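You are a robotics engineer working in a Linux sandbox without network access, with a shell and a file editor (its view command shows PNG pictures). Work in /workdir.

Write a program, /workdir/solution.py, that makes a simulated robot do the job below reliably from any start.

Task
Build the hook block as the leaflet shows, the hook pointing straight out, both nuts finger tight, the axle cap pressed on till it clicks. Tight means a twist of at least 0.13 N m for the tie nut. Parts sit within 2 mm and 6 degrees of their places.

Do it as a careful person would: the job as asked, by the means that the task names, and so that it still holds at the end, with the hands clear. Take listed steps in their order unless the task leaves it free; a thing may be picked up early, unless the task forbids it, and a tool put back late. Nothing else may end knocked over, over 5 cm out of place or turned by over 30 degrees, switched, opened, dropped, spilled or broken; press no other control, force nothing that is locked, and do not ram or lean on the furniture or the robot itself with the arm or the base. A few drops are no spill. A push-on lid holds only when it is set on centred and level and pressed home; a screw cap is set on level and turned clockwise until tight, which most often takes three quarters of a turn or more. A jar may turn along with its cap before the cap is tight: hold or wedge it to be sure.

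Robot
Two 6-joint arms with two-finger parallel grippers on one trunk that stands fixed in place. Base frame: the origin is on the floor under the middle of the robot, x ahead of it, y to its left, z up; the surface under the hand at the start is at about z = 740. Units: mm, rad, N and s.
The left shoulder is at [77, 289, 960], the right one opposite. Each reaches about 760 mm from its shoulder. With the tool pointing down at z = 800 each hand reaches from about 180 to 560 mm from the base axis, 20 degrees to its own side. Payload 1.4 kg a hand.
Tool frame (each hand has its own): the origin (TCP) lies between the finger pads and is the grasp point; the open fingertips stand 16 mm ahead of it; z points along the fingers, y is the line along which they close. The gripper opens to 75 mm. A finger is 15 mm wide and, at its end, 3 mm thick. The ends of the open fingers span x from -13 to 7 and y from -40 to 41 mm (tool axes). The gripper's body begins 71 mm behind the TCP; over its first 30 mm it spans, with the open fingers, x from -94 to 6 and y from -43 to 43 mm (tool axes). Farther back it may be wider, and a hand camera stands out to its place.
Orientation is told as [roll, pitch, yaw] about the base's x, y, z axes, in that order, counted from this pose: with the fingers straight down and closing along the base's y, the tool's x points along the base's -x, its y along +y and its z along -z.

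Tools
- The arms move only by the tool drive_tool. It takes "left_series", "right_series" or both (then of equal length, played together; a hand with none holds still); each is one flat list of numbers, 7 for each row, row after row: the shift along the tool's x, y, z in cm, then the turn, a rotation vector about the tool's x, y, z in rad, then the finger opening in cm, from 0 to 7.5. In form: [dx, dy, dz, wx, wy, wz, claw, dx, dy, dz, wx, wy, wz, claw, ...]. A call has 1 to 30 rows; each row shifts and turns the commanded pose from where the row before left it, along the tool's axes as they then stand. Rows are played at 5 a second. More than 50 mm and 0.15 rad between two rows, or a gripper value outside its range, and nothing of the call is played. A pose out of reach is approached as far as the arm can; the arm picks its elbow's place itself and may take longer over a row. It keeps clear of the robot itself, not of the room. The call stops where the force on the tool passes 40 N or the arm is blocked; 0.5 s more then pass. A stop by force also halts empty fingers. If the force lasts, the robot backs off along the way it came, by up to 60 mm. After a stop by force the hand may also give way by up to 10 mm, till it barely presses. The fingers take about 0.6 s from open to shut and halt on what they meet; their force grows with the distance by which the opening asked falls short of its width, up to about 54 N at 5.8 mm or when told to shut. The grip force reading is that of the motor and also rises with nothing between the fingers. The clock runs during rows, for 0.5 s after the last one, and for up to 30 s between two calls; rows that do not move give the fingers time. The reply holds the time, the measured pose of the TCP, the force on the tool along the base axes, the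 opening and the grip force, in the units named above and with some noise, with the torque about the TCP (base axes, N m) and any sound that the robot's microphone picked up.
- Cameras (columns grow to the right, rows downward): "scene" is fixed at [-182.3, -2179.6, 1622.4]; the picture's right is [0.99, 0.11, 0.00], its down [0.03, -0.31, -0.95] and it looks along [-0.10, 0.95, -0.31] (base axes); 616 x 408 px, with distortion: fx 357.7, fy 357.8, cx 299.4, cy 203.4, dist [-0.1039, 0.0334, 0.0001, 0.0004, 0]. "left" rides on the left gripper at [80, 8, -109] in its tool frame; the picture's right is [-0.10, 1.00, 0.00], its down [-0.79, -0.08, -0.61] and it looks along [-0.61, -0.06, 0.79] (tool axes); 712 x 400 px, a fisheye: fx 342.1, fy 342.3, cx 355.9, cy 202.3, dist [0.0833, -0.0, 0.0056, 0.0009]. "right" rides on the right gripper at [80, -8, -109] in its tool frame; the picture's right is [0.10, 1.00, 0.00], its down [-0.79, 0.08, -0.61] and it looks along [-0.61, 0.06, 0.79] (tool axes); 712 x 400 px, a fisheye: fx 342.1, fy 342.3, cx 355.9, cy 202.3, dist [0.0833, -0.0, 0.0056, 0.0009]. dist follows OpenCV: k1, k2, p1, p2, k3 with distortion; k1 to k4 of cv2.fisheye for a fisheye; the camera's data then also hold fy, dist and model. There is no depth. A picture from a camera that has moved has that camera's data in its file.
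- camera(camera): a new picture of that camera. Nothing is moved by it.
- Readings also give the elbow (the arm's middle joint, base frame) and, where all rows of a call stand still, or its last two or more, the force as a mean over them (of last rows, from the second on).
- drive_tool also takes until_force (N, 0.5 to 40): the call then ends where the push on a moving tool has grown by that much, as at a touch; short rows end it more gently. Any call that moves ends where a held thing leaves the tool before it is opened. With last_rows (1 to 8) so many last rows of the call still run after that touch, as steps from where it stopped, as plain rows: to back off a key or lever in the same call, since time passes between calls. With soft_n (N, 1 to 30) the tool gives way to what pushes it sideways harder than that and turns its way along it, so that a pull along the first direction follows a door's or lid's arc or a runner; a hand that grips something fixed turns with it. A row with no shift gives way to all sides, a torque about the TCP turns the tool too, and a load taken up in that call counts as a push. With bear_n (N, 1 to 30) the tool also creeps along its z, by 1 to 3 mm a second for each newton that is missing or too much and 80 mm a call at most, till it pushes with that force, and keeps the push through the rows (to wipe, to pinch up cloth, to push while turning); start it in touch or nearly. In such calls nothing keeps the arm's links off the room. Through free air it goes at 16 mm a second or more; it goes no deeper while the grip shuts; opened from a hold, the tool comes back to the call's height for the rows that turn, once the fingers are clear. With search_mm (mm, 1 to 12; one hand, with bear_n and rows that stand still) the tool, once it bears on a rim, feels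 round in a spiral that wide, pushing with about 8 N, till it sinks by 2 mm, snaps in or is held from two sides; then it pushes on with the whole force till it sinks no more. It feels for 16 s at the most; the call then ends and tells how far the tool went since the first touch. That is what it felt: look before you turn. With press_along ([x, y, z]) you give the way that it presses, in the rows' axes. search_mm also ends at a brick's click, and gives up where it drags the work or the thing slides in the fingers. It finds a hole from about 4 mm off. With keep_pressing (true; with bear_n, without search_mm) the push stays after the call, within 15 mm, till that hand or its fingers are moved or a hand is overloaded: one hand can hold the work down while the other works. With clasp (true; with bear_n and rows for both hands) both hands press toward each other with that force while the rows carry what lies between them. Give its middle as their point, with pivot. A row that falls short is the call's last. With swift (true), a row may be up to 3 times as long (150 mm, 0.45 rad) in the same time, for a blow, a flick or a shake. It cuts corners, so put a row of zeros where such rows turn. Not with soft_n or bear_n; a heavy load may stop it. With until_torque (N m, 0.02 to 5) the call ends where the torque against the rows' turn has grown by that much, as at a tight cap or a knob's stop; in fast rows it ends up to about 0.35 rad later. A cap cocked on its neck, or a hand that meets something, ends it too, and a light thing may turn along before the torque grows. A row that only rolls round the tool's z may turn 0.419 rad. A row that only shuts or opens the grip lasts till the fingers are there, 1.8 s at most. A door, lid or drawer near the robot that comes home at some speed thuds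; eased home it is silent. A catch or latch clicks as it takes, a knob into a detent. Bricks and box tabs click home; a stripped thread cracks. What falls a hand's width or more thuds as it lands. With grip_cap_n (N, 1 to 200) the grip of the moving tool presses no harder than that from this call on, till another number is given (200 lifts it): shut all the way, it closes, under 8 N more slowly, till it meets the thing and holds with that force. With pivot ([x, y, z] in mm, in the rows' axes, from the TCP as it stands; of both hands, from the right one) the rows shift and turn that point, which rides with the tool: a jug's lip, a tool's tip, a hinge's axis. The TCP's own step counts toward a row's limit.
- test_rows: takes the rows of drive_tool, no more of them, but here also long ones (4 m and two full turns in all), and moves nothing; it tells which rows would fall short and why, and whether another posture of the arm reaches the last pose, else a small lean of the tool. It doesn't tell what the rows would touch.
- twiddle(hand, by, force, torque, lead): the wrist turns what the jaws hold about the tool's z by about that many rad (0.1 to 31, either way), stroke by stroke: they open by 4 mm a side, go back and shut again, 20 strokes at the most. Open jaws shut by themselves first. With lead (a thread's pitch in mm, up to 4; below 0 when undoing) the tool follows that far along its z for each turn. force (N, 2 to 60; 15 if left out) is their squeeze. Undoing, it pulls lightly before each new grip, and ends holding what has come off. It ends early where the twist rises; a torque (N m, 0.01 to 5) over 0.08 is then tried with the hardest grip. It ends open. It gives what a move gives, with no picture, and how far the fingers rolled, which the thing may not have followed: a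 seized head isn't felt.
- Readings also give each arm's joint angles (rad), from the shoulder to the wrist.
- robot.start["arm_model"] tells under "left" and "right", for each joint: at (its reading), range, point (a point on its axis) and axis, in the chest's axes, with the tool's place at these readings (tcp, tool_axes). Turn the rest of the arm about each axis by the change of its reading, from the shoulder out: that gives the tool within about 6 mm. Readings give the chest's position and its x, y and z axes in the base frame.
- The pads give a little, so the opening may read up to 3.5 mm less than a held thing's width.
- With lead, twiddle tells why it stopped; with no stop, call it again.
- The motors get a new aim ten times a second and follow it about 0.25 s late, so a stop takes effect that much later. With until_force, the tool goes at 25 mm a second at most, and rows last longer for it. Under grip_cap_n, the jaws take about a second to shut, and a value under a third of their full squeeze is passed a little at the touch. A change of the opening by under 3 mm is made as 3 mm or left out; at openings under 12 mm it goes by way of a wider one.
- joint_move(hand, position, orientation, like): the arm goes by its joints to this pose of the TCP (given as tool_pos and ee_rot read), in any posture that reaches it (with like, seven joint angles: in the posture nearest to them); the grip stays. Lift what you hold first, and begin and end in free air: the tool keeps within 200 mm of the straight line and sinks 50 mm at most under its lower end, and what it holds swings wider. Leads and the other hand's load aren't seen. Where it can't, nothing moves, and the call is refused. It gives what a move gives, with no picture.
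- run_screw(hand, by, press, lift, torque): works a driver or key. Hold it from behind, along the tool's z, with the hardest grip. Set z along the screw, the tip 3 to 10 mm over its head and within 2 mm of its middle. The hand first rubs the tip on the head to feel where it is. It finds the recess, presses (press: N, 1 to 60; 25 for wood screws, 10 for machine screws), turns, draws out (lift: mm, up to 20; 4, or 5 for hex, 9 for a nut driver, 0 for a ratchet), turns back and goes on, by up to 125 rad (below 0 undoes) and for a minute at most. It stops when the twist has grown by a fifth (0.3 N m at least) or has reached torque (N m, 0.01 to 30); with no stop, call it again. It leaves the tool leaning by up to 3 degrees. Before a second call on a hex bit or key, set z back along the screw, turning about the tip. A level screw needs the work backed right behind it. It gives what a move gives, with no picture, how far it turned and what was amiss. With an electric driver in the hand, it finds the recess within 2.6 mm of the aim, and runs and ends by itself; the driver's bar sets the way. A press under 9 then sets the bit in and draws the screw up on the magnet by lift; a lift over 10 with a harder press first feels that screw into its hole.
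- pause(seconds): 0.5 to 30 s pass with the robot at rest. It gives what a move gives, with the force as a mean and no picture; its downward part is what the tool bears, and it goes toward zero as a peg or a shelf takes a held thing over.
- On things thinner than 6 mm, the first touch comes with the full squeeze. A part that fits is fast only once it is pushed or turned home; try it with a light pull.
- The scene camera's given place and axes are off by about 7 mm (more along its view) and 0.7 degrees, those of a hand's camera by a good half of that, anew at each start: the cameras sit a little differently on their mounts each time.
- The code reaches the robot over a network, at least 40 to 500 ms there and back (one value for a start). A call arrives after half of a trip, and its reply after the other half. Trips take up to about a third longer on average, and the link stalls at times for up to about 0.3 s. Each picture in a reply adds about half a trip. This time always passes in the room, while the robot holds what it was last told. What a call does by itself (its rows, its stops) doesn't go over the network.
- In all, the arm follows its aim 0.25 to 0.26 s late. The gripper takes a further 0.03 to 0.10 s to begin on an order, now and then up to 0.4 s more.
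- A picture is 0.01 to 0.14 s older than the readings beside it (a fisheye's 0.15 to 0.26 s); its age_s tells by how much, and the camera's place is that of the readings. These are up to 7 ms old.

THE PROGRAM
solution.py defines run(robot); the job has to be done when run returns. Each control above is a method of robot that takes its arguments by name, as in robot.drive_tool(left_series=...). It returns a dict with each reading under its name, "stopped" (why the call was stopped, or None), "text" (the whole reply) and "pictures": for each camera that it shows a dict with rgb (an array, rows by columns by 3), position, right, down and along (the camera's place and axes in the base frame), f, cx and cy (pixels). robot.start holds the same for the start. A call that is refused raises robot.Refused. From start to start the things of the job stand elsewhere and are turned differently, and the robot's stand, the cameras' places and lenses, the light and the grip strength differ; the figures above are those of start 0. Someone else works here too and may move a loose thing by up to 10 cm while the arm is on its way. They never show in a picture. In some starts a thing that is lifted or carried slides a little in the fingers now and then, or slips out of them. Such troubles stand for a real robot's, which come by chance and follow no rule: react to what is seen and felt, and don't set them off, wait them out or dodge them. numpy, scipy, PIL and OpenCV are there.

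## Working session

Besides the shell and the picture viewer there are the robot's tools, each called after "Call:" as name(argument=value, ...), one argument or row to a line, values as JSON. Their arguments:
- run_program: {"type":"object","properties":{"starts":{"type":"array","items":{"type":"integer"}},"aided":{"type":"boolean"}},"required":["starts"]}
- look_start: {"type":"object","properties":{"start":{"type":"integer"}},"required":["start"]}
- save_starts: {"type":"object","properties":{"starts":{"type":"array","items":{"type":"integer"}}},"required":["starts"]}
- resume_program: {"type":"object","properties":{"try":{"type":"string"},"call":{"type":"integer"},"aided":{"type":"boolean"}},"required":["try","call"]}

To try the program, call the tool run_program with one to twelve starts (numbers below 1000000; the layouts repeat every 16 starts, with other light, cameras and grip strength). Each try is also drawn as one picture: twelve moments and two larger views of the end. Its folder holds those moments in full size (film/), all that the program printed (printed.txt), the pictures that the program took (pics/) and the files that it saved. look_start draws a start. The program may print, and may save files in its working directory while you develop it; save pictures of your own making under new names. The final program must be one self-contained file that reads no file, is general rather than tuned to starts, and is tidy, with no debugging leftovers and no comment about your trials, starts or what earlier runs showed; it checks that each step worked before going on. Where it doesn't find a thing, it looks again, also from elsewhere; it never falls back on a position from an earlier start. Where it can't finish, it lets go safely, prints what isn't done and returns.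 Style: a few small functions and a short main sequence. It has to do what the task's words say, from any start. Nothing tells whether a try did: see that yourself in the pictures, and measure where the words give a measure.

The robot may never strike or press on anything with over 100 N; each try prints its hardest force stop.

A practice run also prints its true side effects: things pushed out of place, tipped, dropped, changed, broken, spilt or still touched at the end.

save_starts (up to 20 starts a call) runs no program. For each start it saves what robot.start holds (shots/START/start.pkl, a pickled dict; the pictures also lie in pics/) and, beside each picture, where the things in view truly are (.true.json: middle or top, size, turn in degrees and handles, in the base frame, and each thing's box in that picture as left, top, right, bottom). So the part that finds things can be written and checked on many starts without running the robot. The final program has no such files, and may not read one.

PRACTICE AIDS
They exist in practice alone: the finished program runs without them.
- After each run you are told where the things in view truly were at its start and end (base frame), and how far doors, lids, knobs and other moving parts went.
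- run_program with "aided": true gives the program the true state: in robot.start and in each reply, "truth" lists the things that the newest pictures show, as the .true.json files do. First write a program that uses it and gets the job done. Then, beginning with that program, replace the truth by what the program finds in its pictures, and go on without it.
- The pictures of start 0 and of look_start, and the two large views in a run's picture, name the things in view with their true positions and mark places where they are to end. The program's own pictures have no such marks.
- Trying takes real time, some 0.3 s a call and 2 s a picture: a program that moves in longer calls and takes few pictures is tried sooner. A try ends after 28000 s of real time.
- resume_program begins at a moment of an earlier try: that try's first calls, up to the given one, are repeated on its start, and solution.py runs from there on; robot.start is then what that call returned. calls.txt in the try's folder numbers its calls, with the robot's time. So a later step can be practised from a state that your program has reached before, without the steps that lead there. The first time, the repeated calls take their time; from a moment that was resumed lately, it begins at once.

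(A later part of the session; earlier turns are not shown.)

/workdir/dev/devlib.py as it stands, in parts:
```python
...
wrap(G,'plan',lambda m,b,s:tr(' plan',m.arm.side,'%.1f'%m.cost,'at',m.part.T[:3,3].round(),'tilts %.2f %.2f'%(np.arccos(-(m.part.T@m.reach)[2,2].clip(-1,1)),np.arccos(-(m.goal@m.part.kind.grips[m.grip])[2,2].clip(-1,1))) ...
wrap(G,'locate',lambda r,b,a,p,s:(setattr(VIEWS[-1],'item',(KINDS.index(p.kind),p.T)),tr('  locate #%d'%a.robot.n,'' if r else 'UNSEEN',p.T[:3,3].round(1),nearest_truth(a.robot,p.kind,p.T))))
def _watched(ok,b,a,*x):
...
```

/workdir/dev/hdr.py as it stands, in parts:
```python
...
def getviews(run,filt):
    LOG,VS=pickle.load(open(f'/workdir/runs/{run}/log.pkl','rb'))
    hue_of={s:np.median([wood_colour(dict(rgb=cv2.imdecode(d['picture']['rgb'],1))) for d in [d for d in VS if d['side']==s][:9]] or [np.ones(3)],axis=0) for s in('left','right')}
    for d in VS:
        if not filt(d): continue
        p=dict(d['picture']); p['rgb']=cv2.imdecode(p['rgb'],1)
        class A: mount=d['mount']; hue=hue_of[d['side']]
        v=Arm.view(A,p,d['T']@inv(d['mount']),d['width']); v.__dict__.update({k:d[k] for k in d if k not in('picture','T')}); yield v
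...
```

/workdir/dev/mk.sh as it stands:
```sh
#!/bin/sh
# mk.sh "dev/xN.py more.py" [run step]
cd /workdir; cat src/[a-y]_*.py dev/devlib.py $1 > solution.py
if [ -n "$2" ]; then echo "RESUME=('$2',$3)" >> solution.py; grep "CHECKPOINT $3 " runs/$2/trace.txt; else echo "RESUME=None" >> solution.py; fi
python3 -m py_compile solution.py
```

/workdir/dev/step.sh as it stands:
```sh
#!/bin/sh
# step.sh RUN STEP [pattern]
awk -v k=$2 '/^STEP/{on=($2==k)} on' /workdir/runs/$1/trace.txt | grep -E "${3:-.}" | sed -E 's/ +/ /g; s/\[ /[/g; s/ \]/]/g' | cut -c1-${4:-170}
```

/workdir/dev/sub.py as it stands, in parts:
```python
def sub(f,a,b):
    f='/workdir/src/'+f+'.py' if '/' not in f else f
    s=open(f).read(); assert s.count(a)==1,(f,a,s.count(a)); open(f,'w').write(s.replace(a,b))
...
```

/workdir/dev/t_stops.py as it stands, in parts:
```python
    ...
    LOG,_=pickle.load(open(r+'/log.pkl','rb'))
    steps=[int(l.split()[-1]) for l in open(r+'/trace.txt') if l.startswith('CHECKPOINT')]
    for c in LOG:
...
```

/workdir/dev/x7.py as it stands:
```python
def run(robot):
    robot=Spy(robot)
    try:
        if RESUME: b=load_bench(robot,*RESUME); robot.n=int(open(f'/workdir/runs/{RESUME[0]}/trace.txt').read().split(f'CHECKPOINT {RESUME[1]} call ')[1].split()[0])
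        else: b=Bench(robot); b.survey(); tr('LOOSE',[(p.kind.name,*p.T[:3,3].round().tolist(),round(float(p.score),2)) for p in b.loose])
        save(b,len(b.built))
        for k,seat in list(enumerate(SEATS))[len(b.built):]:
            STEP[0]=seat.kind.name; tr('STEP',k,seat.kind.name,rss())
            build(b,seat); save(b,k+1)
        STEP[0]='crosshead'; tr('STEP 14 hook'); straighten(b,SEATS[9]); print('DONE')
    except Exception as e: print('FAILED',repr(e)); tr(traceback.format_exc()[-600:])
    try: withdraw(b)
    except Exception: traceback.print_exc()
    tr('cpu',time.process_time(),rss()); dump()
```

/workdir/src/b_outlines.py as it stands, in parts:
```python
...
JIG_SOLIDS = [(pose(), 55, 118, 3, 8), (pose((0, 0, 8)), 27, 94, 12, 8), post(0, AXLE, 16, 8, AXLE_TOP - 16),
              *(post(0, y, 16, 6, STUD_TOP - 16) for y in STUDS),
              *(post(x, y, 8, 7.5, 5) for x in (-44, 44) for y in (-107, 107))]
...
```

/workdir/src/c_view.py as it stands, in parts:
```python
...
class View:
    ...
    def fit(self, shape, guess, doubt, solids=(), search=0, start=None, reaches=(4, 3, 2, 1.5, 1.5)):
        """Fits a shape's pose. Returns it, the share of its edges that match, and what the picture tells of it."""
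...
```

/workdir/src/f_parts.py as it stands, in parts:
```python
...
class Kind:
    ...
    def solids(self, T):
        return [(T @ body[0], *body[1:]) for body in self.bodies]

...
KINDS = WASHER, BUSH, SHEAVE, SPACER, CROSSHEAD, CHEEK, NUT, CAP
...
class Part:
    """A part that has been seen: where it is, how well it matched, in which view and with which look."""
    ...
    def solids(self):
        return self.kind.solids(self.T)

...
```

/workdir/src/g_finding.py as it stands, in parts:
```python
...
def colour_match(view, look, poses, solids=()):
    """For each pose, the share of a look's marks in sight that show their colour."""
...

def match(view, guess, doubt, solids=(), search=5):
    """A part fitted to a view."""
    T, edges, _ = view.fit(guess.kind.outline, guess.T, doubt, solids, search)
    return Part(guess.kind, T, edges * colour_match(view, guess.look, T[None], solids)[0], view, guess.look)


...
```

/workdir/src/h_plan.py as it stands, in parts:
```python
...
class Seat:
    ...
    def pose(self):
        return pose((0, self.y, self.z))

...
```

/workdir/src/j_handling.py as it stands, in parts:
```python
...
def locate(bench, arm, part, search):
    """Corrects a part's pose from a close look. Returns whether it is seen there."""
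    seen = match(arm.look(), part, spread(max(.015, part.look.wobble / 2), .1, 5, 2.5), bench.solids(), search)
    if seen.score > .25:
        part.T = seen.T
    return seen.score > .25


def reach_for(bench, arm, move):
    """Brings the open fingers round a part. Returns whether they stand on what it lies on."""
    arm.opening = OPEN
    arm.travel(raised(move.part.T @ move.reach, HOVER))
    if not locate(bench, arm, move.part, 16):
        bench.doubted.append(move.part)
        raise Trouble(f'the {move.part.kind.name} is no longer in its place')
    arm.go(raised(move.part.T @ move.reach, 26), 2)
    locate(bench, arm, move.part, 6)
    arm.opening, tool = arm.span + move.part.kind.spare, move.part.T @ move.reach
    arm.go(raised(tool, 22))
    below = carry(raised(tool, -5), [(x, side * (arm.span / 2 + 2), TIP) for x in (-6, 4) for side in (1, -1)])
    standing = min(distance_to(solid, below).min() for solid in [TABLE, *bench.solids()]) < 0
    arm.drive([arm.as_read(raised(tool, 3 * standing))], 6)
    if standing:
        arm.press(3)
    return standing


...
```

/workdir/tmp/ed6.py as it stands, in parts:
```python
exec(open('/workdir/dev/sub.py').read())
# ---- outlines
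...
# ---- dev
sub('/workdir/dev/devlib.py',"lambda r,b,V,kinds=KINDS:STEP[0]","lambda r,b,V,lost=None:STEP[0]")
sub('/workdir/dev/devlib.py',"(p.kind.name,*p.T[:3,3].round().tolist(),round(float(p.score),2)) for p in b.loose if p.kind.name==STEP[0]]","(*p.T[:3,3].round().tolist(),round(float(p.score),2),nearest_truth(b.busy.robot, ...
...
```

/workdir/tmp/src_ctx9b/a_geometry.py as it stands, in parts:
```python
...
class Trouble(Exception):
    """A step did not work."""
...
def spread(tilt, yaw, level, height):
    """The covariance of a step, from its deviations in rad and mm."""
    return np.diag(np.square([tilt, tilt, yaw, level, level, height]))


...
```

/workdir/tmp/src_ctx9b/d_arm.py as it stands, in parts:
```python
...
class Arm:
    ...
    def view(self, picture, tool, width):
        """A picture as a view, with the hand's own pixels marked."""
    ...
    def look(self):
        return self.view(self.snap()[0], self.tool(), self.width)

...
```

View /workdir/tmp/a.png

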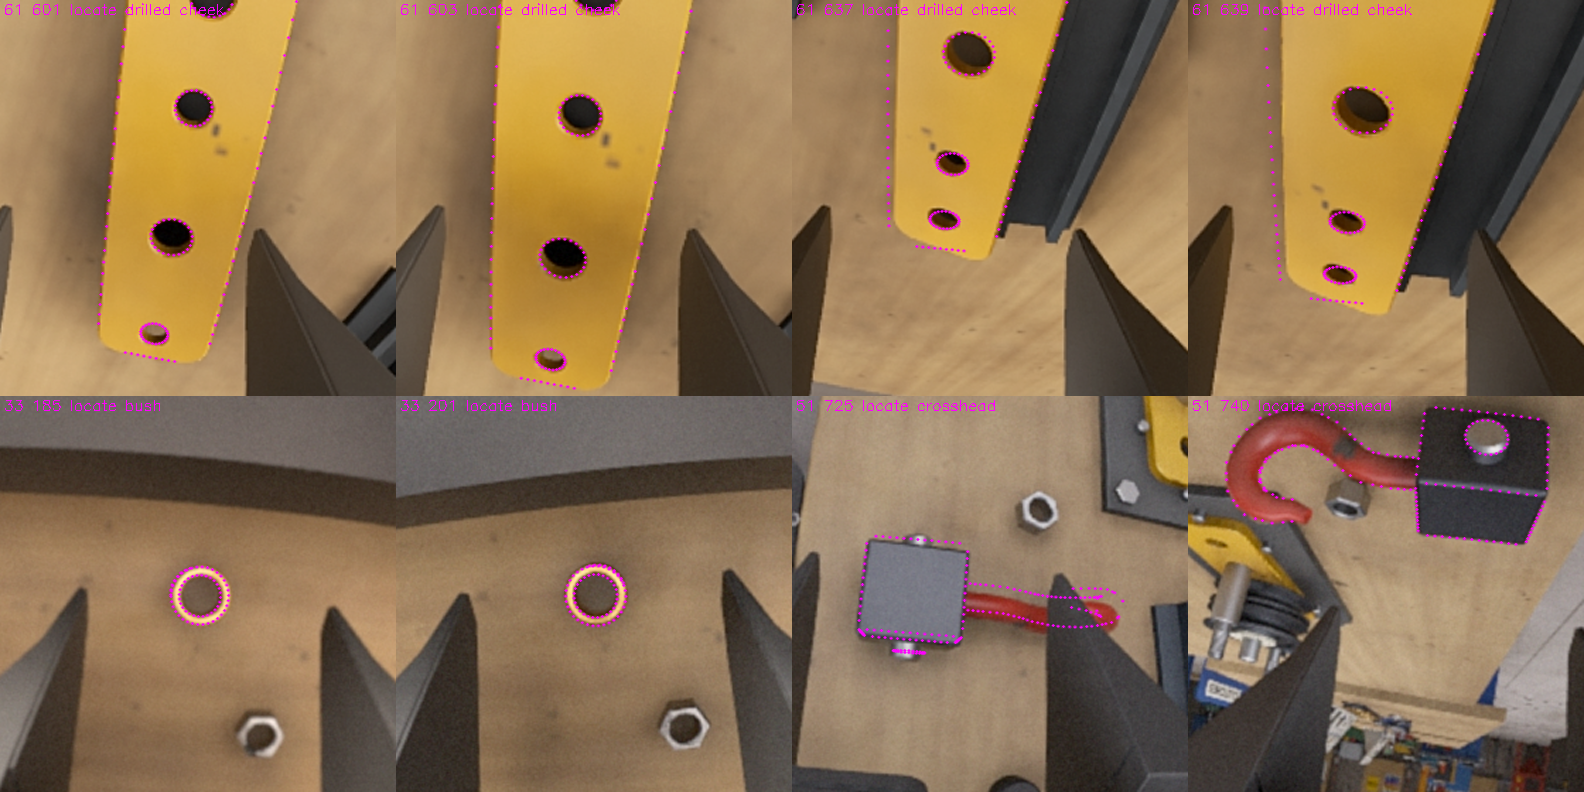

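```bash
cd /workdir && cat runs/03[0-9]_start*/trace.txt runs/04*_start*/trace.txt | grep -c "locate #"; grep -B1 -A3 "locate.*UNSEEN" runs/03[0-9]_start*/trace.txt runs/04*_start*/trace.txt | sed -E 's/runs\///; s/\/trace.txt//; s/ +/ /g' | cut -c1-150 | head -90
```

```text
1115
040_start33- plan right 8.5 at [-171. 80. -0.] tilts 0.50 0.50 goal [ 0. 24. 46.] seats
040_start33: locate #185 UNSEEN [-171.1 79.6 -0. ] true-est [ 0.1 -0.6 0. ] tilt 0/0
040_start33-TROUBLE the bush is no longer in its place
040_start33- notice 6 [('bush', -170.0, 80.0, -0.0, 0.53)]
040_start33- plan left 9.1 at [-170. 80. -0.] tilts 0.50 0.50 goal [ 0. 24. 67.] seats
--
041_start50- plan right 5.1 at [-126. -157. -0.] tilts 0.00 0.00 goal [ 0. -30. 76.] seats
041_start50: locate #491 UNSEEN [-125.7 -157.4 -0. ] true-est [-50.3 36.4 0. ] tilt 0/0
041_start50-TROUBLE the nut is no longer in its place
041_start50- notice 6 [('nut', -176.0, -121.0, -0.0, 0.69), ('nut', -168.0, -215.0, -0.0, 0.66)]
041_start50- plan right 7.0 at [-168. -215. -0.] tilts 0.50 0.50 goal [ 0. -30. 76.] seats
--
041_start50- plan right 6.3 at [-120. 60. 0.] tilts 0.20 0.20 goal [ 0. -30. 76.] seats
041_start50: locate #533 UNSEEN [-120. 60. 0.] true-est [ 24. -38. 0.] tilt 180/0
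041_start50-TROUBLE the nut is no longer in its place
041_start50- notice 6 [('nut', -97.0, 22.0, -0.0, 0.7), ('nut', -176.0, -121.0, -0.0, 0.68)]
041_start50- plan right 7.0 at [-97. 22. -0.] tilts 0.20 0.20 goal [ 0. -30. 76.] seats
--
041_start51- locate #200 [-70.4 195.8 -0.2] true-est [-0.6 0.3 0.2] tilt 0/0
041_start51: locate #202 UNSEEN [-70.4 195.8 -0.2] true-est [-84.6 -18.7 0.2] tilt 0/0
041_start51- jaws0 #208 tip [-92.9 206.7 10.3] load [-94.6 203.2 8. ] F [-0.3, 0.3, -1.2] w 0.0 
041_start51- jaws41.5 #209 tip [-92.2 208.4 11.5] load [-93.9 204.9 9.2] F [-2.2, -3.0, 0.3] w 41.5 
041_start51-TROUBLE the fingers missed the sheave
--
041_start51- plan left 7.2 at [-71. 294. 0.] tilts 0.60 0.60 goal [ 0. 78. 41.] seats
041_start51: locate #559 UNSEEN [-71.3 293.8 0.1] true-est [ 72.3 -323.8 15.9] tilt 0/0
041_start51-TROUBLE the spacer is no longer in its place
041_start51- notice 6 []
041_start51- notice 6 []
--
041_start51- plan left 7.4 at [-77. 302. 0.] tilts 0.60 0.60 goal [ 0. 78. 41.] seats
041_start51: locate #600 UNSEEN [-77. 302.3 0.1] true-est [ 78. -332.3 15.9] tilt 0/0
041_start51-TROUBLE the spacer is no longer in its place
041_start51- notice 6 []
041_start51- notice 6 []
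--
041_start51- plan left 7.9 at [-74. 294. 0.] tilts 0.50 0.50 goal [ 0. 78. 41.] seats
041_start51: locate #641 UNSEEN [-74.1 294. 0.1] true-est [ 75.1 -324. 15.9] tilt 0/0
041_start51-TROUBLE the spacer is no longer in its place
041_start51- notice 6 []
041_start51- notice 6 [('spacer', 62.0, -65.0, 10.0, 0.34)]
--
041_start51- plan right 16.6 at [-160. -152. 18.] tilts 0.78 0.83 goal [-163. -26. 1.] RELAY
041_start51: locate #725 UNSEEN [-160. -152. 18.] true-est [ 0.2 -3. -1.2] tilt 90/90
041_start51-TROUBLE the crosshead is no longer in its place
041_start51- notice 6 [('crosshead', -161.0, -154.0, 18.0, 0.49)]
041_start51- plan right 21.3 at [-161. -154. 18.] tilts 0.77 0.83 goal [-123. 94. 1.] RELAY
--
041_start52- plan right 4.1 at [-166. 183. 1.] tilts 0.25 0.00 goal [ 0. -69. 8.] seats
041_start52: locate #447 UNSEEN [-166. 183.5 1.5] true-est [-6.7 -9.1 1.3] tilt 20/14
041_start52-TROUBLE the crosshead is no longer in its place
041_start52- notice 6 [('crosshead', -171.0, 178.0, 3.0, 0.66)]
041_start52- plan right 7.0 at [-171. 178. 3.] tilts 0.28 0.20 goal [ 0. -69. 8.] seats
--
041_start53- plan left 5.4 at [ 25. 238. 0.] tilts 0.00 0.00 goal [ 0. 24. 67.] seats
041_start53: locate #328 UNSEEN [ 24.8 237.9 0.2] true-est [-21.8 -24.9 -0.2] tilt 0/0
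041_start53-TROUBLE the sheave is no longer in its place
041_start53- notice 6 [('sheave', 1.0, 212.0, -0.0, 0.7)]
041_start53- plan left 5.1 at [ 1. 212. -0.] tilts 0.00 0.00 goal [ 0. 24. 67.] seats
--
041_start55- locate #266 [ 45.5 441. 0.1] true-est [ 1.5 -0.9 -0.1] tilt 0/0
041_start55: locate #268 UNSEEN [ 45.5 441. 0.1] true-est [-66.5 38.1 -0.1] tilt 0/0
041_start55- jaws0 #272 tip [ 22.6 429.6 8.3] load [ 20.3 433.6 7. ] F [1.0, 0.3, -0.1] w 0.0 
041_start55- jaws41.5 #273 tip [ 23.9 429.2 8.7] load [ 21.6 433.2 7.4] F [-2.7, -0.5, 0.4] w 41.3 
041_start55-TROUBLE the fingers missed the sheave
--
041_start55- plan left 6.8 at [ 30. 171. 0.] tilts 0.20 0.20 goal [ 0. 24. 67.] seats
041_start55: locate #337 UNSEEN [ 30.1 171.3 0.1] true-est [ 0.9 -4.3 9.9] tilt 14/0
041_start55-TROUBLE the sheave is no longer in its place
041_start55- notice 6 []
041_start55- notice 6 [('sheave', 30.0, 171.0, 0.0, 0.36)]
041_start55- plan right 7.4 at [ 30. 171. 0.] tilts 0.55 0.55 goal [ 0. 24. 67.] seats
041_start55: locate #365 UNSEEN [ 30.1 171. 0.1] true-est [ 0.9 -4. 9.9] tilt 14/0
041_start55-TROUBLE the sheave is no longer in its place
041_start55- notice 6 [('sheave', 30.0, 171.0, 0.0, 0.37)]
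041_start55- plan left 7.5 at [ 30. 171. 0.] tilts 0.20 0.20 goal [ 0. 24. 67.] seats
041_start55- locate #382 [ 27.2 164.2 0.4] true-est [3.8 2.8 9.6] tilt 14/0
041_start55: locate #384 UNSEEN [ 27.2 164.2 0.4] true-est [3.8 2.8 9.6] tilt 14/0
041_start55- jaws0 #390 tip [ 16. 185.6 15.5] load [ -1.5 204. 6.3] F [-2.9, 1.4, 9.5] w 32.8 
041_start55- took #391 0.22 off [-0. -0. 0. -5.3 -0. 4. ] w 30.8 true-est [-5.1 2.6 23.6] tilt 20/2
041_start55- watch #394 jig 0.79 [-0.6 -1.1 -1.5] at [ 4.6 25.3 94. ] lean [-15.8 -12.7] moved [-2 21 -1 9 2 -2] SLID true-est [-0.4 1.4 2.5] tilt 20/
--
041_start55- plan left 6.0 at [-120. -100. 0.] tilts 0.20 0.20 goal [ 0. 0. 58.] seats
041_start55: locate #760 UNSEEN [-120. -100. 0.] true-est [-7. -1. 9.] tilt 21/0
041_start55-TROUBLE the drilled cheek is no longer in its place
041_start55- notice 6 []
041_start55- notice 6 [('drilled cheek', -130.0, -105.0, 16.0, 0.41)]
041_start55- plan left 8.2 at [-130. -105. 16.] tilts 0.40 0.40 goal [ 0. 0. 68.] seats
041_start55: locate #790 UNSEEN [-130.4 -104.6 15.7] true-est [ 3.4 3.6 -6.7] tilt 21/0
041_start55-TROUBLE the drilled cheek is no longer in its place
```

```bash
cd /workdir && sh dev/step.sh 041_start51 0 . 175 | head -60
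```

```text
STEP 0 washer ['205144', '205144']
 plan left 6.1 at [-17. 208. 9.] tilts 0.31 0.75 goal [0. 24. 32.] seats
 locate #40 [-18.9 207.2 8.9] true-est [2.3 0.6 -0.3] tilt 28/25
 locate #42 [-19.4 207. 9.1] true-est [2.8 0.8 -0.4] tilt 28/25
 jaws0 #47 tip [-16.1 207.8 9.8] load [-20.8 206.7 25.] F [5.0, -1.9, 1.5] w 35.6 
 took #48 0.34 off [-0.1 1.6 0.3 0.3 0.1 -0.2] w 35.6 true-est [3.5 -0. 28.] tilt 28/27
 watch #51 jig 0.78 [-0.6 -0.8 0.] at [-1.7 22.5 97.2] lean [1.6 0.2] moved [0 1 0 0 0 0] true-est [3.6 -0.5 2.3] tilt 1/2
 watch #55 jig 0.79 [0.9 0.9 0.2] at [1.3 25.5 78.] lean [0.2 -0.4] moved [0 2 0 0 0 0] true-est [3.7 -0.5 1.5] tilt 1/0
 watch #60 jig 0.77 [-0. 0.1 -0.2] at [0.1 23.8 78.] lean [-0.6 0.7] moved [0 1 0 0 0 0] true-est [2.9 0.2 2.5] tilt 1/1
 stir0.7 #61 tip [4.2 23.2 75.] load [1. 23.3 71.9] F [-3.3, 2.8, 1.1] w 35.6 
 shift[0 0 -4] #62 tip [5.8 22.8 74.5] load [2.7 22.9 71.3] F [-4.2, 4.1, 4.1] w 35.6 
 watch #63 jig 0.73 [0.1 -0.4 0.9] at [2.8 22.3 75.1] lean [-0.9 1.3] moved [0 2 0 -2 0 -2] SLID true-est [3.2 -0.4 -0.6] tilt 2/2
 stir1.3 #64 tip [7.7 21.5 76.4] load [4.6 21.6 75.8] F [2.6, -1.3, 2.7] w 35.6 
 shift[0 0 -2] #65 tip [7.7 21.6 75.8] load [4.5 21.6 75.2] F [2.2, -2.0, 5.1] w 35.6 
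 watch #66 jig 0.73 [-0.2 -0.2 0.] at [4.4 21.4 75.2] lean [-1.8 1.5] moved [0 2 0 -2 0 -2] true-est [3.7 -0.5 -0.7] tilt 3/2
 watch #69 jig 0.80 [-0.5 0. -0.3] at [0.1 23.5 95.8] lean [0.7 -0.5] moved [0 2 0 -2 0 -2] true-est [2.9 -0.5 -0.3] tilt 0/1
 watch #73 jig 0.75 [-0.1 -0.4 -0.3] at [0.6 23.4 77.] lean [-0.4 0.6] moved [0 1 0 -2 0 -2] true-est [3.4 -0.4 -0.5] tilt 1/1
 watch #78 jig 0.76 [-0.1 0.2 -0.] at [0.4 24.3 76.5] lean [0. 0.1] moved [0 1 0 -2 0 -2] true-est [2.6 -0.3 0.] tilt 0/0
 stir0.7 #79 tip [6.1 23.4 75.] load [2.9 23.6 74.4] F [-3.3, 4.0, 1.4] w 35.6 
 shift[0 0 -4] #80 tip [7.1 23.3 74.2] load [3.9 23.4 73.6] F [-3.6, 1.7, 5.1] w 35.6 
 watch #81 jig 0.73 [0.2 -0.5 1.] at [4.2 22.8 74.9] lean [-0.6 0.6] moved [0 2 0 -2 0 -2] true-est [2.9 0.2 -0.4] tilt 1/1
 stir1.3 #82 tip [9.5 21.7 75.9] load [6.3 21.8 75.3] F [1.3, -2.2, 5.0] w 35.6 
 shift[0 0 -2] #83 tip [9.6 21.8 75.5] load [6.4 21.9 74.9] F [-0.3, -1.5, 5.8] w 35.6 
 watch #84 jig 0.74 [-0. -0.1 0.2] at [6.3 21.8 75.] lean [-0.9 0.6] moved [0 2 0 -2 0 -2] true-est [2.7 0.2 -0.5] tilt 2/1
 watch #87 jig 0.77 [1.1 1.5 -0.8] at [0.5 25.4 96.2] lean [0.3 0.2] moved [0 2 0 -2 0 -2] true-est [3.5 -0.4 -0.7] tilt 1/0
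 watch #92 jig 0.75 [-0.4 -0.2 0.] at [-1.9 23.5 77.4] lean [-0.1 -0.6] moved [0 2 0 -2 0 -2] true-est [2.9 -0.5 -0.9] tilt 1/1
 watch #97 jig 0.73 [-1. -1.1 -0.2] at [-2. 22.3 76.6] lean [0.2 0.2] moved [0 2 0 -2 0 -2] true-est [3. -0.3 -0.1] tilt 1/0
 watch #102 jig 0.75 [0.2 0.4 -0.2] at [-0.7 25.6 75.9] lean [0.2 -0.3] moved [0 2 0 -2 0 -2] true-est [2.7 -0.6 -0.4] tilt 0/0
 watch #107 jig 0.76 [0.5 0.5 0.2] at [0.2 24.7 78.1] lean [-0.2 0.3] moved [0 2 0 -2 0 -2] true-est [2.8 0.3 -0.6] tilt 1/0
 watch #112 jig 0.76 [0.5 0.5 -0.] at [-0.7 23.9 76.7] lean [0.1 -0.6] moved [0 2 0 -2 0 -2] true-est [3.7 0.1 -0.2] tilt 1/1
 stir0.7 #113 tip [4.3 23.8 74.9] load [1.1 24. 74.3] F [-1.2, 1.0, 3.1] w 35.6 
 shift[0 0 -4] #114 tip [6. 23.1 74.] load [2.8 23.3 73.3] F [-2.5, 0.8, 5.3] w 35.6 
 watch #115 jig 0.74 [0. -0.8 1.2] at [2.9 22.1 75.] lean [-1. 0.8] moved [0 2 0 -2 0 -2] true-est [3.2 -0.1 -0.5] tilt 2/1
 stir1.3 #116 tip [8. 21.3 76.1] load [4.8 21.4 75.5] F [-4.2, 3.3, 4.6] w 35.6 
 shift[0 0 -2] #117 tip [8.4 21.8 75.7] load [5.2 21.8 75.1] F [-1.1, 0.2, 7.1] w 35.6 
 watch #118 jig 0.73 [-0.6 -0.6 0.1] at [4.6 21. 75.1] lean [-1.5 0.7] moved [0 2 0 -2 0 -2] true-est [3.4 0. -0.6] tilt 2/2
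 watch #121 jig 0.79 [-0.5 0.3 -0.6] at [-0.3 24.2 95.] lean [0.5 -0.2] moved [0 3 0 -2 0 -2] true-est [3.3 -0.2 -0.5] tilt 0/1
 watch #126 jig 0.76 [-0.1 -0.2 -0.2] at [2.1 24. 76.3] lean [-0.2 0.1] moved [0 2 0 -2 0 -2] true-est [2.9 0. -0.8] tilt 1/0
 stir0.7 #127 tip [7. 22.2 75.4] load [3.8 22.3 74.7] F [1.9, -1.9, 3.1] w 35.6 
 shift[0 0 -4] #128 tip [8.2 22.2 74.9] load [5. 22.3 74.3] F [-1.0, -0.3, 5.4] w 35.6 
 watch #129 jig 0.72 [0.6 -0. 0.5] at [5.7 22.4 75.1] lean [-1.1 0.9] moved [0 3 0 -2 0 -2] true-est [3.4 -0.4 -0.6] tilt 2/1
TROUBLE the washer did not go on
 press3 #134 tip [-161.8 136. 4.6] load [-161.1 138.8 1.9] F [-1.0, 0.4, 5.5] w 35.6 
 jaws52.0 #135 tip [-156.1 134.3 5.3] load [-155.3 137.1 2.5] F [-1.1, 1.8, 4.1] w 51.5 
 plan right 6.0 at [-160. 140. 0.] tilts 0.40 0.40 goal [0. 24. 32.] seats
 locate #139 [-160.1 138.3 -0.2] true-est [0.1 -0.3 -0.3] tilt 0/1
 locate #141 [-161.4 139.5 -0.] true-est [1.4 -1.5 -0.5] tilt 0/1
 press3 #145 tip [-160.5 142.3 2.3] load [-162.3 136.3 17.1] F [-1.0, -0.8, 4.9] w 52.1 
 jaws0 #146 tip [-163.1 142.2 1.8] load [-164.7 136.2 16.6] F [1.2, 0.6, 7.1] w 35.6 
 took #147 0.63 off [-0.3 -0.1 0.1 0.3 -0.1 -0.] w 35.6 true-est [0.1 0.7 24.4] tilt 0/1
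 watch #150 jig 0.71 [0.4 -0.2 0.4] at [0.5 23. 100.] lean [-1. 0.2] moved [0 0 0 0 0 0] true-est [-0.5 -0. 0.5] tilt 1/1
 watch #155 jig 0.77 [-0.2 1. -0.1] at [-1.1 25. 76.3] lean [0.6 -0.] moved [0 0 0 0 0 0] true-est [0.1 0. 0.2] tilt 0/1
 watch #159 jig 0.77 [-0.1 0.1 -0.1] at [-0.4 24.2 77.] lean [0.1 -0.2] moved [0 0 0 0 0 0] true-est [-0.6 -0.2 0.5] tilt 0/0
 stir0.7 #160 tip [2. 28.1 73.2] load [-0. 24.7 71.6] F [-2.6, -1.0, 0.5] w 35.6 
 shift[0 0 -4] #161 tip [1.8 27.9 69.9] load [-0.3 24.5 68.3] F [-0.1, -0.7, 1.2] w 35.6 
 watch #162 jig 0.76 [0.3 -0.1 0.4] at [0.3 24.3 68.8] lean [-0.1 -0.1] moved [0 0 0 0 0 0] true-est [-0.3 -0.3 -0.3] tilt 1/0
 shift[0. 0. -36.8] #163 tip [2.2 27.4 34.1] load [0.2 24. 32.5] F [-0.2, 0.6, 1.0] w 35.6 
 jaws52.0 #164 tip [2.1 27.7 33.6] load [0. 24.3 32.] F [-3.2, -2.8, 0.4] w 51.8 
 inspect #167 0.72 [0. -0.2 -0.3] lean [-0.3 -0.6] yaw 0.0 true-est [0. 0. -0.5] tilt 0/0
CHECKPOINT 1 call 167
```

```bash
cd /workdir && cat dev/sub.py && cat > tmp/ed7.py <<'E'
exec(open('/workdir/dev/sub.py').read())
sub('src/g_finding.py','''def match(view, guess, doubt, solids=(), search=5):
    """A part fitted to a view."""
    T, edges, _ = view.fit(guess.kind.outline, guess.T, doubt, solids, search)
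    return Part(guess.kind, T, edges * colour_match(view, guess.look, T[None], solids)[0], view, guess.look)
''','''def match(view, guess, doubt, solids=(), search=5, glare=0.):
    """A part fitted to a view. Its colours count as matching by at least the share put down to glare."""
    T, edges, _ = view.fit(guess.kind.outline, guess.T, doubt, solids, search)
    return Part(guess.kind, T, edges * max(glare, colour_match(view, guess.look, T[None], solids)[0]), view, guess.look)
''')
sub('src/j_handling.py','''    """Corrects a part's pose from a close look. Returns whether it is seen there."""
    seen = match(arm.look(), part, spread(max(.015, part.look.wobble / 2), .1, 5, 2.5), bench.solids(), search)
    if seen.score > .25:
        part.T = seen.T
    return seen.score > .25
''','''    """Corrects a part's pose from a close look."""
    seen = match(arm.look(), part, spread(max(.015, part.look.wobble / 2), .1, 5, 2.5), bench.solids(), search, .5)
    if seen.score < .25:
        bench.doubted.append(part)
        raise Trouble(f'the {part.kind.name} is no longer in its place')
    part.T = seen.T
''')
sub('src/j_handling.py','''    if not locate(bench, arm, move.part, 16):
        bench.doubted.append(move.part)
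        raise Trouble(f'the {move.part.kind.name} is no longer in its place')
''','''    locate(bench, arm, move.part, 16)
''')
sub('dev/devlib.py',"""'' if r else 'UNSEEN',p.T""","p.T")
E
python3 tmp/ed7.py && cat > dev/t_loc.py <<'E'
# scores of close looks, with and without the part there
exec(open('/workdir/dev/hdr.py').read())
from multiprocessing import Pool
def one(run):
    out=[]
    for v in getviews(run,lambda d:d['tag'].startswith('locate') and d['item'] is not None):
        k,T=v.item; p=Part(KINDS[k],T); D=spread(max(.015, p.look.wobble / 2), .1, 5, 2.5)
        T1,e,_=v.fit(p.kind.outline,T,D,JIG_SOLIDS,6); c=colour_match(v,p.look,T1[None],JIG_SOLIDS)[0]
        f=[]
        for d in ((50,0,0),(0,50,0),(0,-50,0),(-50,0,0)):
            T2,e2,_=v.fit(p.kind.outline,pose(d)@T,D,JIG_SOLIDS,16); f.append((e2,colour_match(v,p.look,T2[None],JIG_SOLIDS)[0]))
        out.append((run,v.n,k,e,c,f))
    return out
cv2.setNumThreads(1)
R=sum(Pool(2).map(one,[r[5:] for r in sorted(glob.glob('runs/04[01]_*'))]),[])
for k,kind in enumerate(KINDS):
    S=[r for r in R if r[2]==k]; s=np.array([r[3]*max(.5,r[4]) for r in S]); f=np.array([[e*max(.5,c),e*c] for r in S for e,c in r[5]])
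    print(kind.name,len(S),'true',np.sort(s)[:8],'false>.25: %d/%d (was %d)'%((f[:,0]>.25).sum(),len(f),(f[:,1]>.25).sum()))
E
time python3 dev/t_loc.py
```

```text
def sub(f,a,b):
    f='/workdir/src/'+f+'.py' if '/' not in f else f
    s=open(f).read(); assert s.count(a)==1,(f,a,s.count(a)); open(f,'w').write(s.replace(a,b))
def between(f,a,z,b):
    f='/workdir/src/'+f+'.py' if '/' not in f else f
    s=open(f).read(); i=s.index(a); j=s.index(z,i) if z else len(s); open(f,'w').write(s[:i]+b+s[j:])
washer 90 true [0.   0.4  0.51 0.57 0.59 0.6  0.6  0.61] false>.25: 1/360 (was 1)
bush 66 true [0.   0.26 0.28 0.35 0.35 0.41 0.43 0.46] false>.25: 1/264 (was 0)
sheave 87 true [0.02 0.02 0.07 0.19 0.22 0.26 0.29 0.56] false>.25: 0/348 (was 0)
spacer 65 true [0.   0.   0.01 0.3  0.31 0.39 0.44 0.48] false>.25: 1/260 (was 1)
crosshead 64 true [0.11 0.3  0.3  0.32 0.41 0.44 0.46 0.46] false>.25: 0/256 (was 0)
drilled cheek 56 true [0.07 0.12 0.15 0.21 0.24 0.33 0.34 0.41] false>.25: 21/224 (was 21)
nut 62 true [0.   0.14 0.31 0.32 0.32 0.35 0.35 0.36] false>.25: 2/248 (was 2)
axle cap 32 true [0.29 0.41 0.66 0.68 0.68 0.69 0.69 0.7 ] false>.25: 0/128 (was 0)
real	0m19.171s
user	0m31.228s
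sys	0m1.015s
```

```bash
cd /workdir && cat >> dev/t_loc.py <<'E'
for r in R:
    if r[3]*max(.5,r[4])<.31: print(r[0],r[1],KINDS[r[2]].name,'%.2f %.2f'%(r[3],r[4]),[l.strip()[:110] for l in open(f'runs/{r[0]}/trace.txt') if 'locate #%d '%r[1] in l])
E
python3 dev/t_loc.py | tail -32 | sed -E 's/ +/ /g'
```

```text
spacer 65 true [0. 0. 0.01 0.3 0.31 0.39 0.44 0.48] false>.25: 1/260 (was 1)
crosshead 64 true [0.11 0.3 0.3 0.32 0.41 0.44 0.46 0.46] false>.25: 0/256 (was 0)
drilled cheek 56 true [0.07 0.12 0.15 0.21 0.24 0.33 0.34 0.41] false>.25: 21/224 (was 21)
nut 62 true [0. 0.14 0.31 0.32 0.32 0.35 0.35 0.36] false>.25: 2/248 (was 2)
axle cap 32 true [0.29 0.41 0.66 0.68 0.68 0.69 0.69 0.7 ] false>.25: 0/128 (was 0)
040_start33 203 bush 0.46 0.56 ['locate #203 [-171.8 78.7 -1.3] true-est [0.9 0.2 1.3] tilt 0/1']
040_start33 401 crosshead 0.53 0.56 ['locate #401 [-109.7 -237.9 5.4] true-est [4.3 1.8 2.4] tilt 0/3']
040_start47 415 nut 0.32 0.95 ['locate #415 [-151.3 -47.8 -0.3] true-est [ 0.3 -0.2 0.3] tilt 0/0']
041_start50 491 nut 0.01 0.00 ['locate #491 UNSEEN [-125.7 -157.4 -0. ] true-est [-50.3 36.4 0. ] tilt 0/0']
041_start50 533 nut 0.28 0.32 ['locate #533 UNSEEN [-120. 60. 0.] true-est [ 24. -38. 0.] tilt 180/0']
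041_start51 202 sheave 0.04 0.00 ['locate #202 UNSEEN [-70.4 195.8 -0.2] true-est [-84.6 -18.7 0.2] tilt 0/0']
041_start51 481 spacer 0.60 0.48 ['locate #481 [174.2 -18.6 -1.3] true-est [0.8 1.6 1.3] tilt 0/0']
041_start51 559 spacer 0.00 0.00 ['locate #559 UNSEEN [-71.3 293.8 0.1] true-est [ 72.3 -323.8 15.9] tilt 0/0']
041_start51 600 spacer 0.02 0.00 ['locate #600 UNSEEN [-77. 302.3 0.1] true-est [ 78. -332.3 15.9] tilt 0/0']
041_start51 641 spacer 0.00 0.00 ['locate #641 UNSEEN [-74.1 294. 0.1] true-est [ 75.1 -324. 15.9] tilt 0/0']
041_start51 725 crosshead 0.61 0.08 ['locate #725 UNSEEN [-160. -152. 18.] true-est [ 0.2 -3. -1.2] tilt 90/90']
041_start52 447 crosshead 0.17 0.69 ['locate #447 UNSEEN [-166. 183.5 1.5] true-est [-6.7 -9.1 1.3] tilt 20/14']
041_start53 328 sheave 0.13 0.48 ['locate #328 UNSEEN [ 24.8 237.9 0.2] true-est [-21.8 -24.9 -0.2] tilt 0/0']
041_start55 268 sheave 0.04 0.05 ['locate #268 UNSEEN [ 45.5 441. 0.1] true-est [-66.5 38.1 -0.1] tilt 0/0']
041_start55 337 sheave 0.20 0.95 ['locate #337 UNSEEN [ 30.1 171.3 0.1] true-est [ 0.9 -4.3 9.9] tilt 14/0']
041_start55 365 sheave 0.23 0.95 ['locate #365 UNSEEN [ 30.1 171. 0.1] true-est [ 0.9 -4. 9.9] tilt 14/0']
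041_start55 382 sheave 0.31 0.95 ['locate #382 [ 27.2 164.2 0.4] true-est [3.8 2.8 9.6] tilt 14/0']
041_start55 384 sheave 0.28 0.95 ['locate #384 UNSEEN [ 27.2 164.2 0.4] true-est [3.8 2.8 9.6] tilt 14/0']
041_start55 760 drilled cheek 0.14 0.48 ['locate #760 UNSEEN [-120. -100. 0.] true-est [-7. -1. 9.] tilt 21/0']
041_start55 790 drilled cheek 0.32 0.65 ['locate #790 UNSEEN [-130.4 -104.6 15.7] true-est [ 3.4 3.6 -6.7] tilt 21/0']
041_start55 820 drilled cheek 0.24 0.39 ['locate #820 UNSEEN [-130.3 -105.4 15.7] true-est [ 3.3 4.3 -6.7] tilt 21/0']
041_start55 848 drilled cheek 0.30 0.39 ['locate #848 UNSEEN [-130.7 -104.9 15.7] true-est [ 3.7 3.9 -6.7] tilt 21/0']
041_start55 865 drilled cheek 0.30 0.79 ['locate #865 UNSEEN [-127.3 -105.9 14. ] true-est [ 0.3 4.8 -5. ] tilt 21/1']
041_start56 71 bush 0.57 0.40 ['locate #71 UNSEEN [-174.8 71.8 0.5] true-est [ 2.8 2.2 -0.5] tilt 0/0']
041_start56 400 washer 0.00 0.32 ['locate #400 UNSEEN [141. 259.9 -1. ] true-est [61. -7.8 0.5] tilt 0/2']
041_start56 646 axle cap 0.46 0.63 ['locate #646 [ 33.6 -164.8 0.2] true-est [ 0.4 -1.2 -0.7] tilt 0/0']
041_start60 69 bush 0.00 0.00 ['locate #69 UNSEEN [-126.9 -42.3 -0. ] true-est [42.9 33.3 0. ] tilt 0/0']
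```

```bash
cd /workdir && sed -i 's/bench.solids(), search, .5)/bench.solids(), search, .65)/' src/j_handling.py && grep -n "search, .65" src/j_handling.py && cp -r src tmp/src_ctx10a && sh dev/mk.sh "dev/x7.py"
```

```text
5:    seen = match(arm.look(), part, spread(max(.015, part.look.wobble / 2), .1, 5, 2.5), bench.solids(), search, .65)
```

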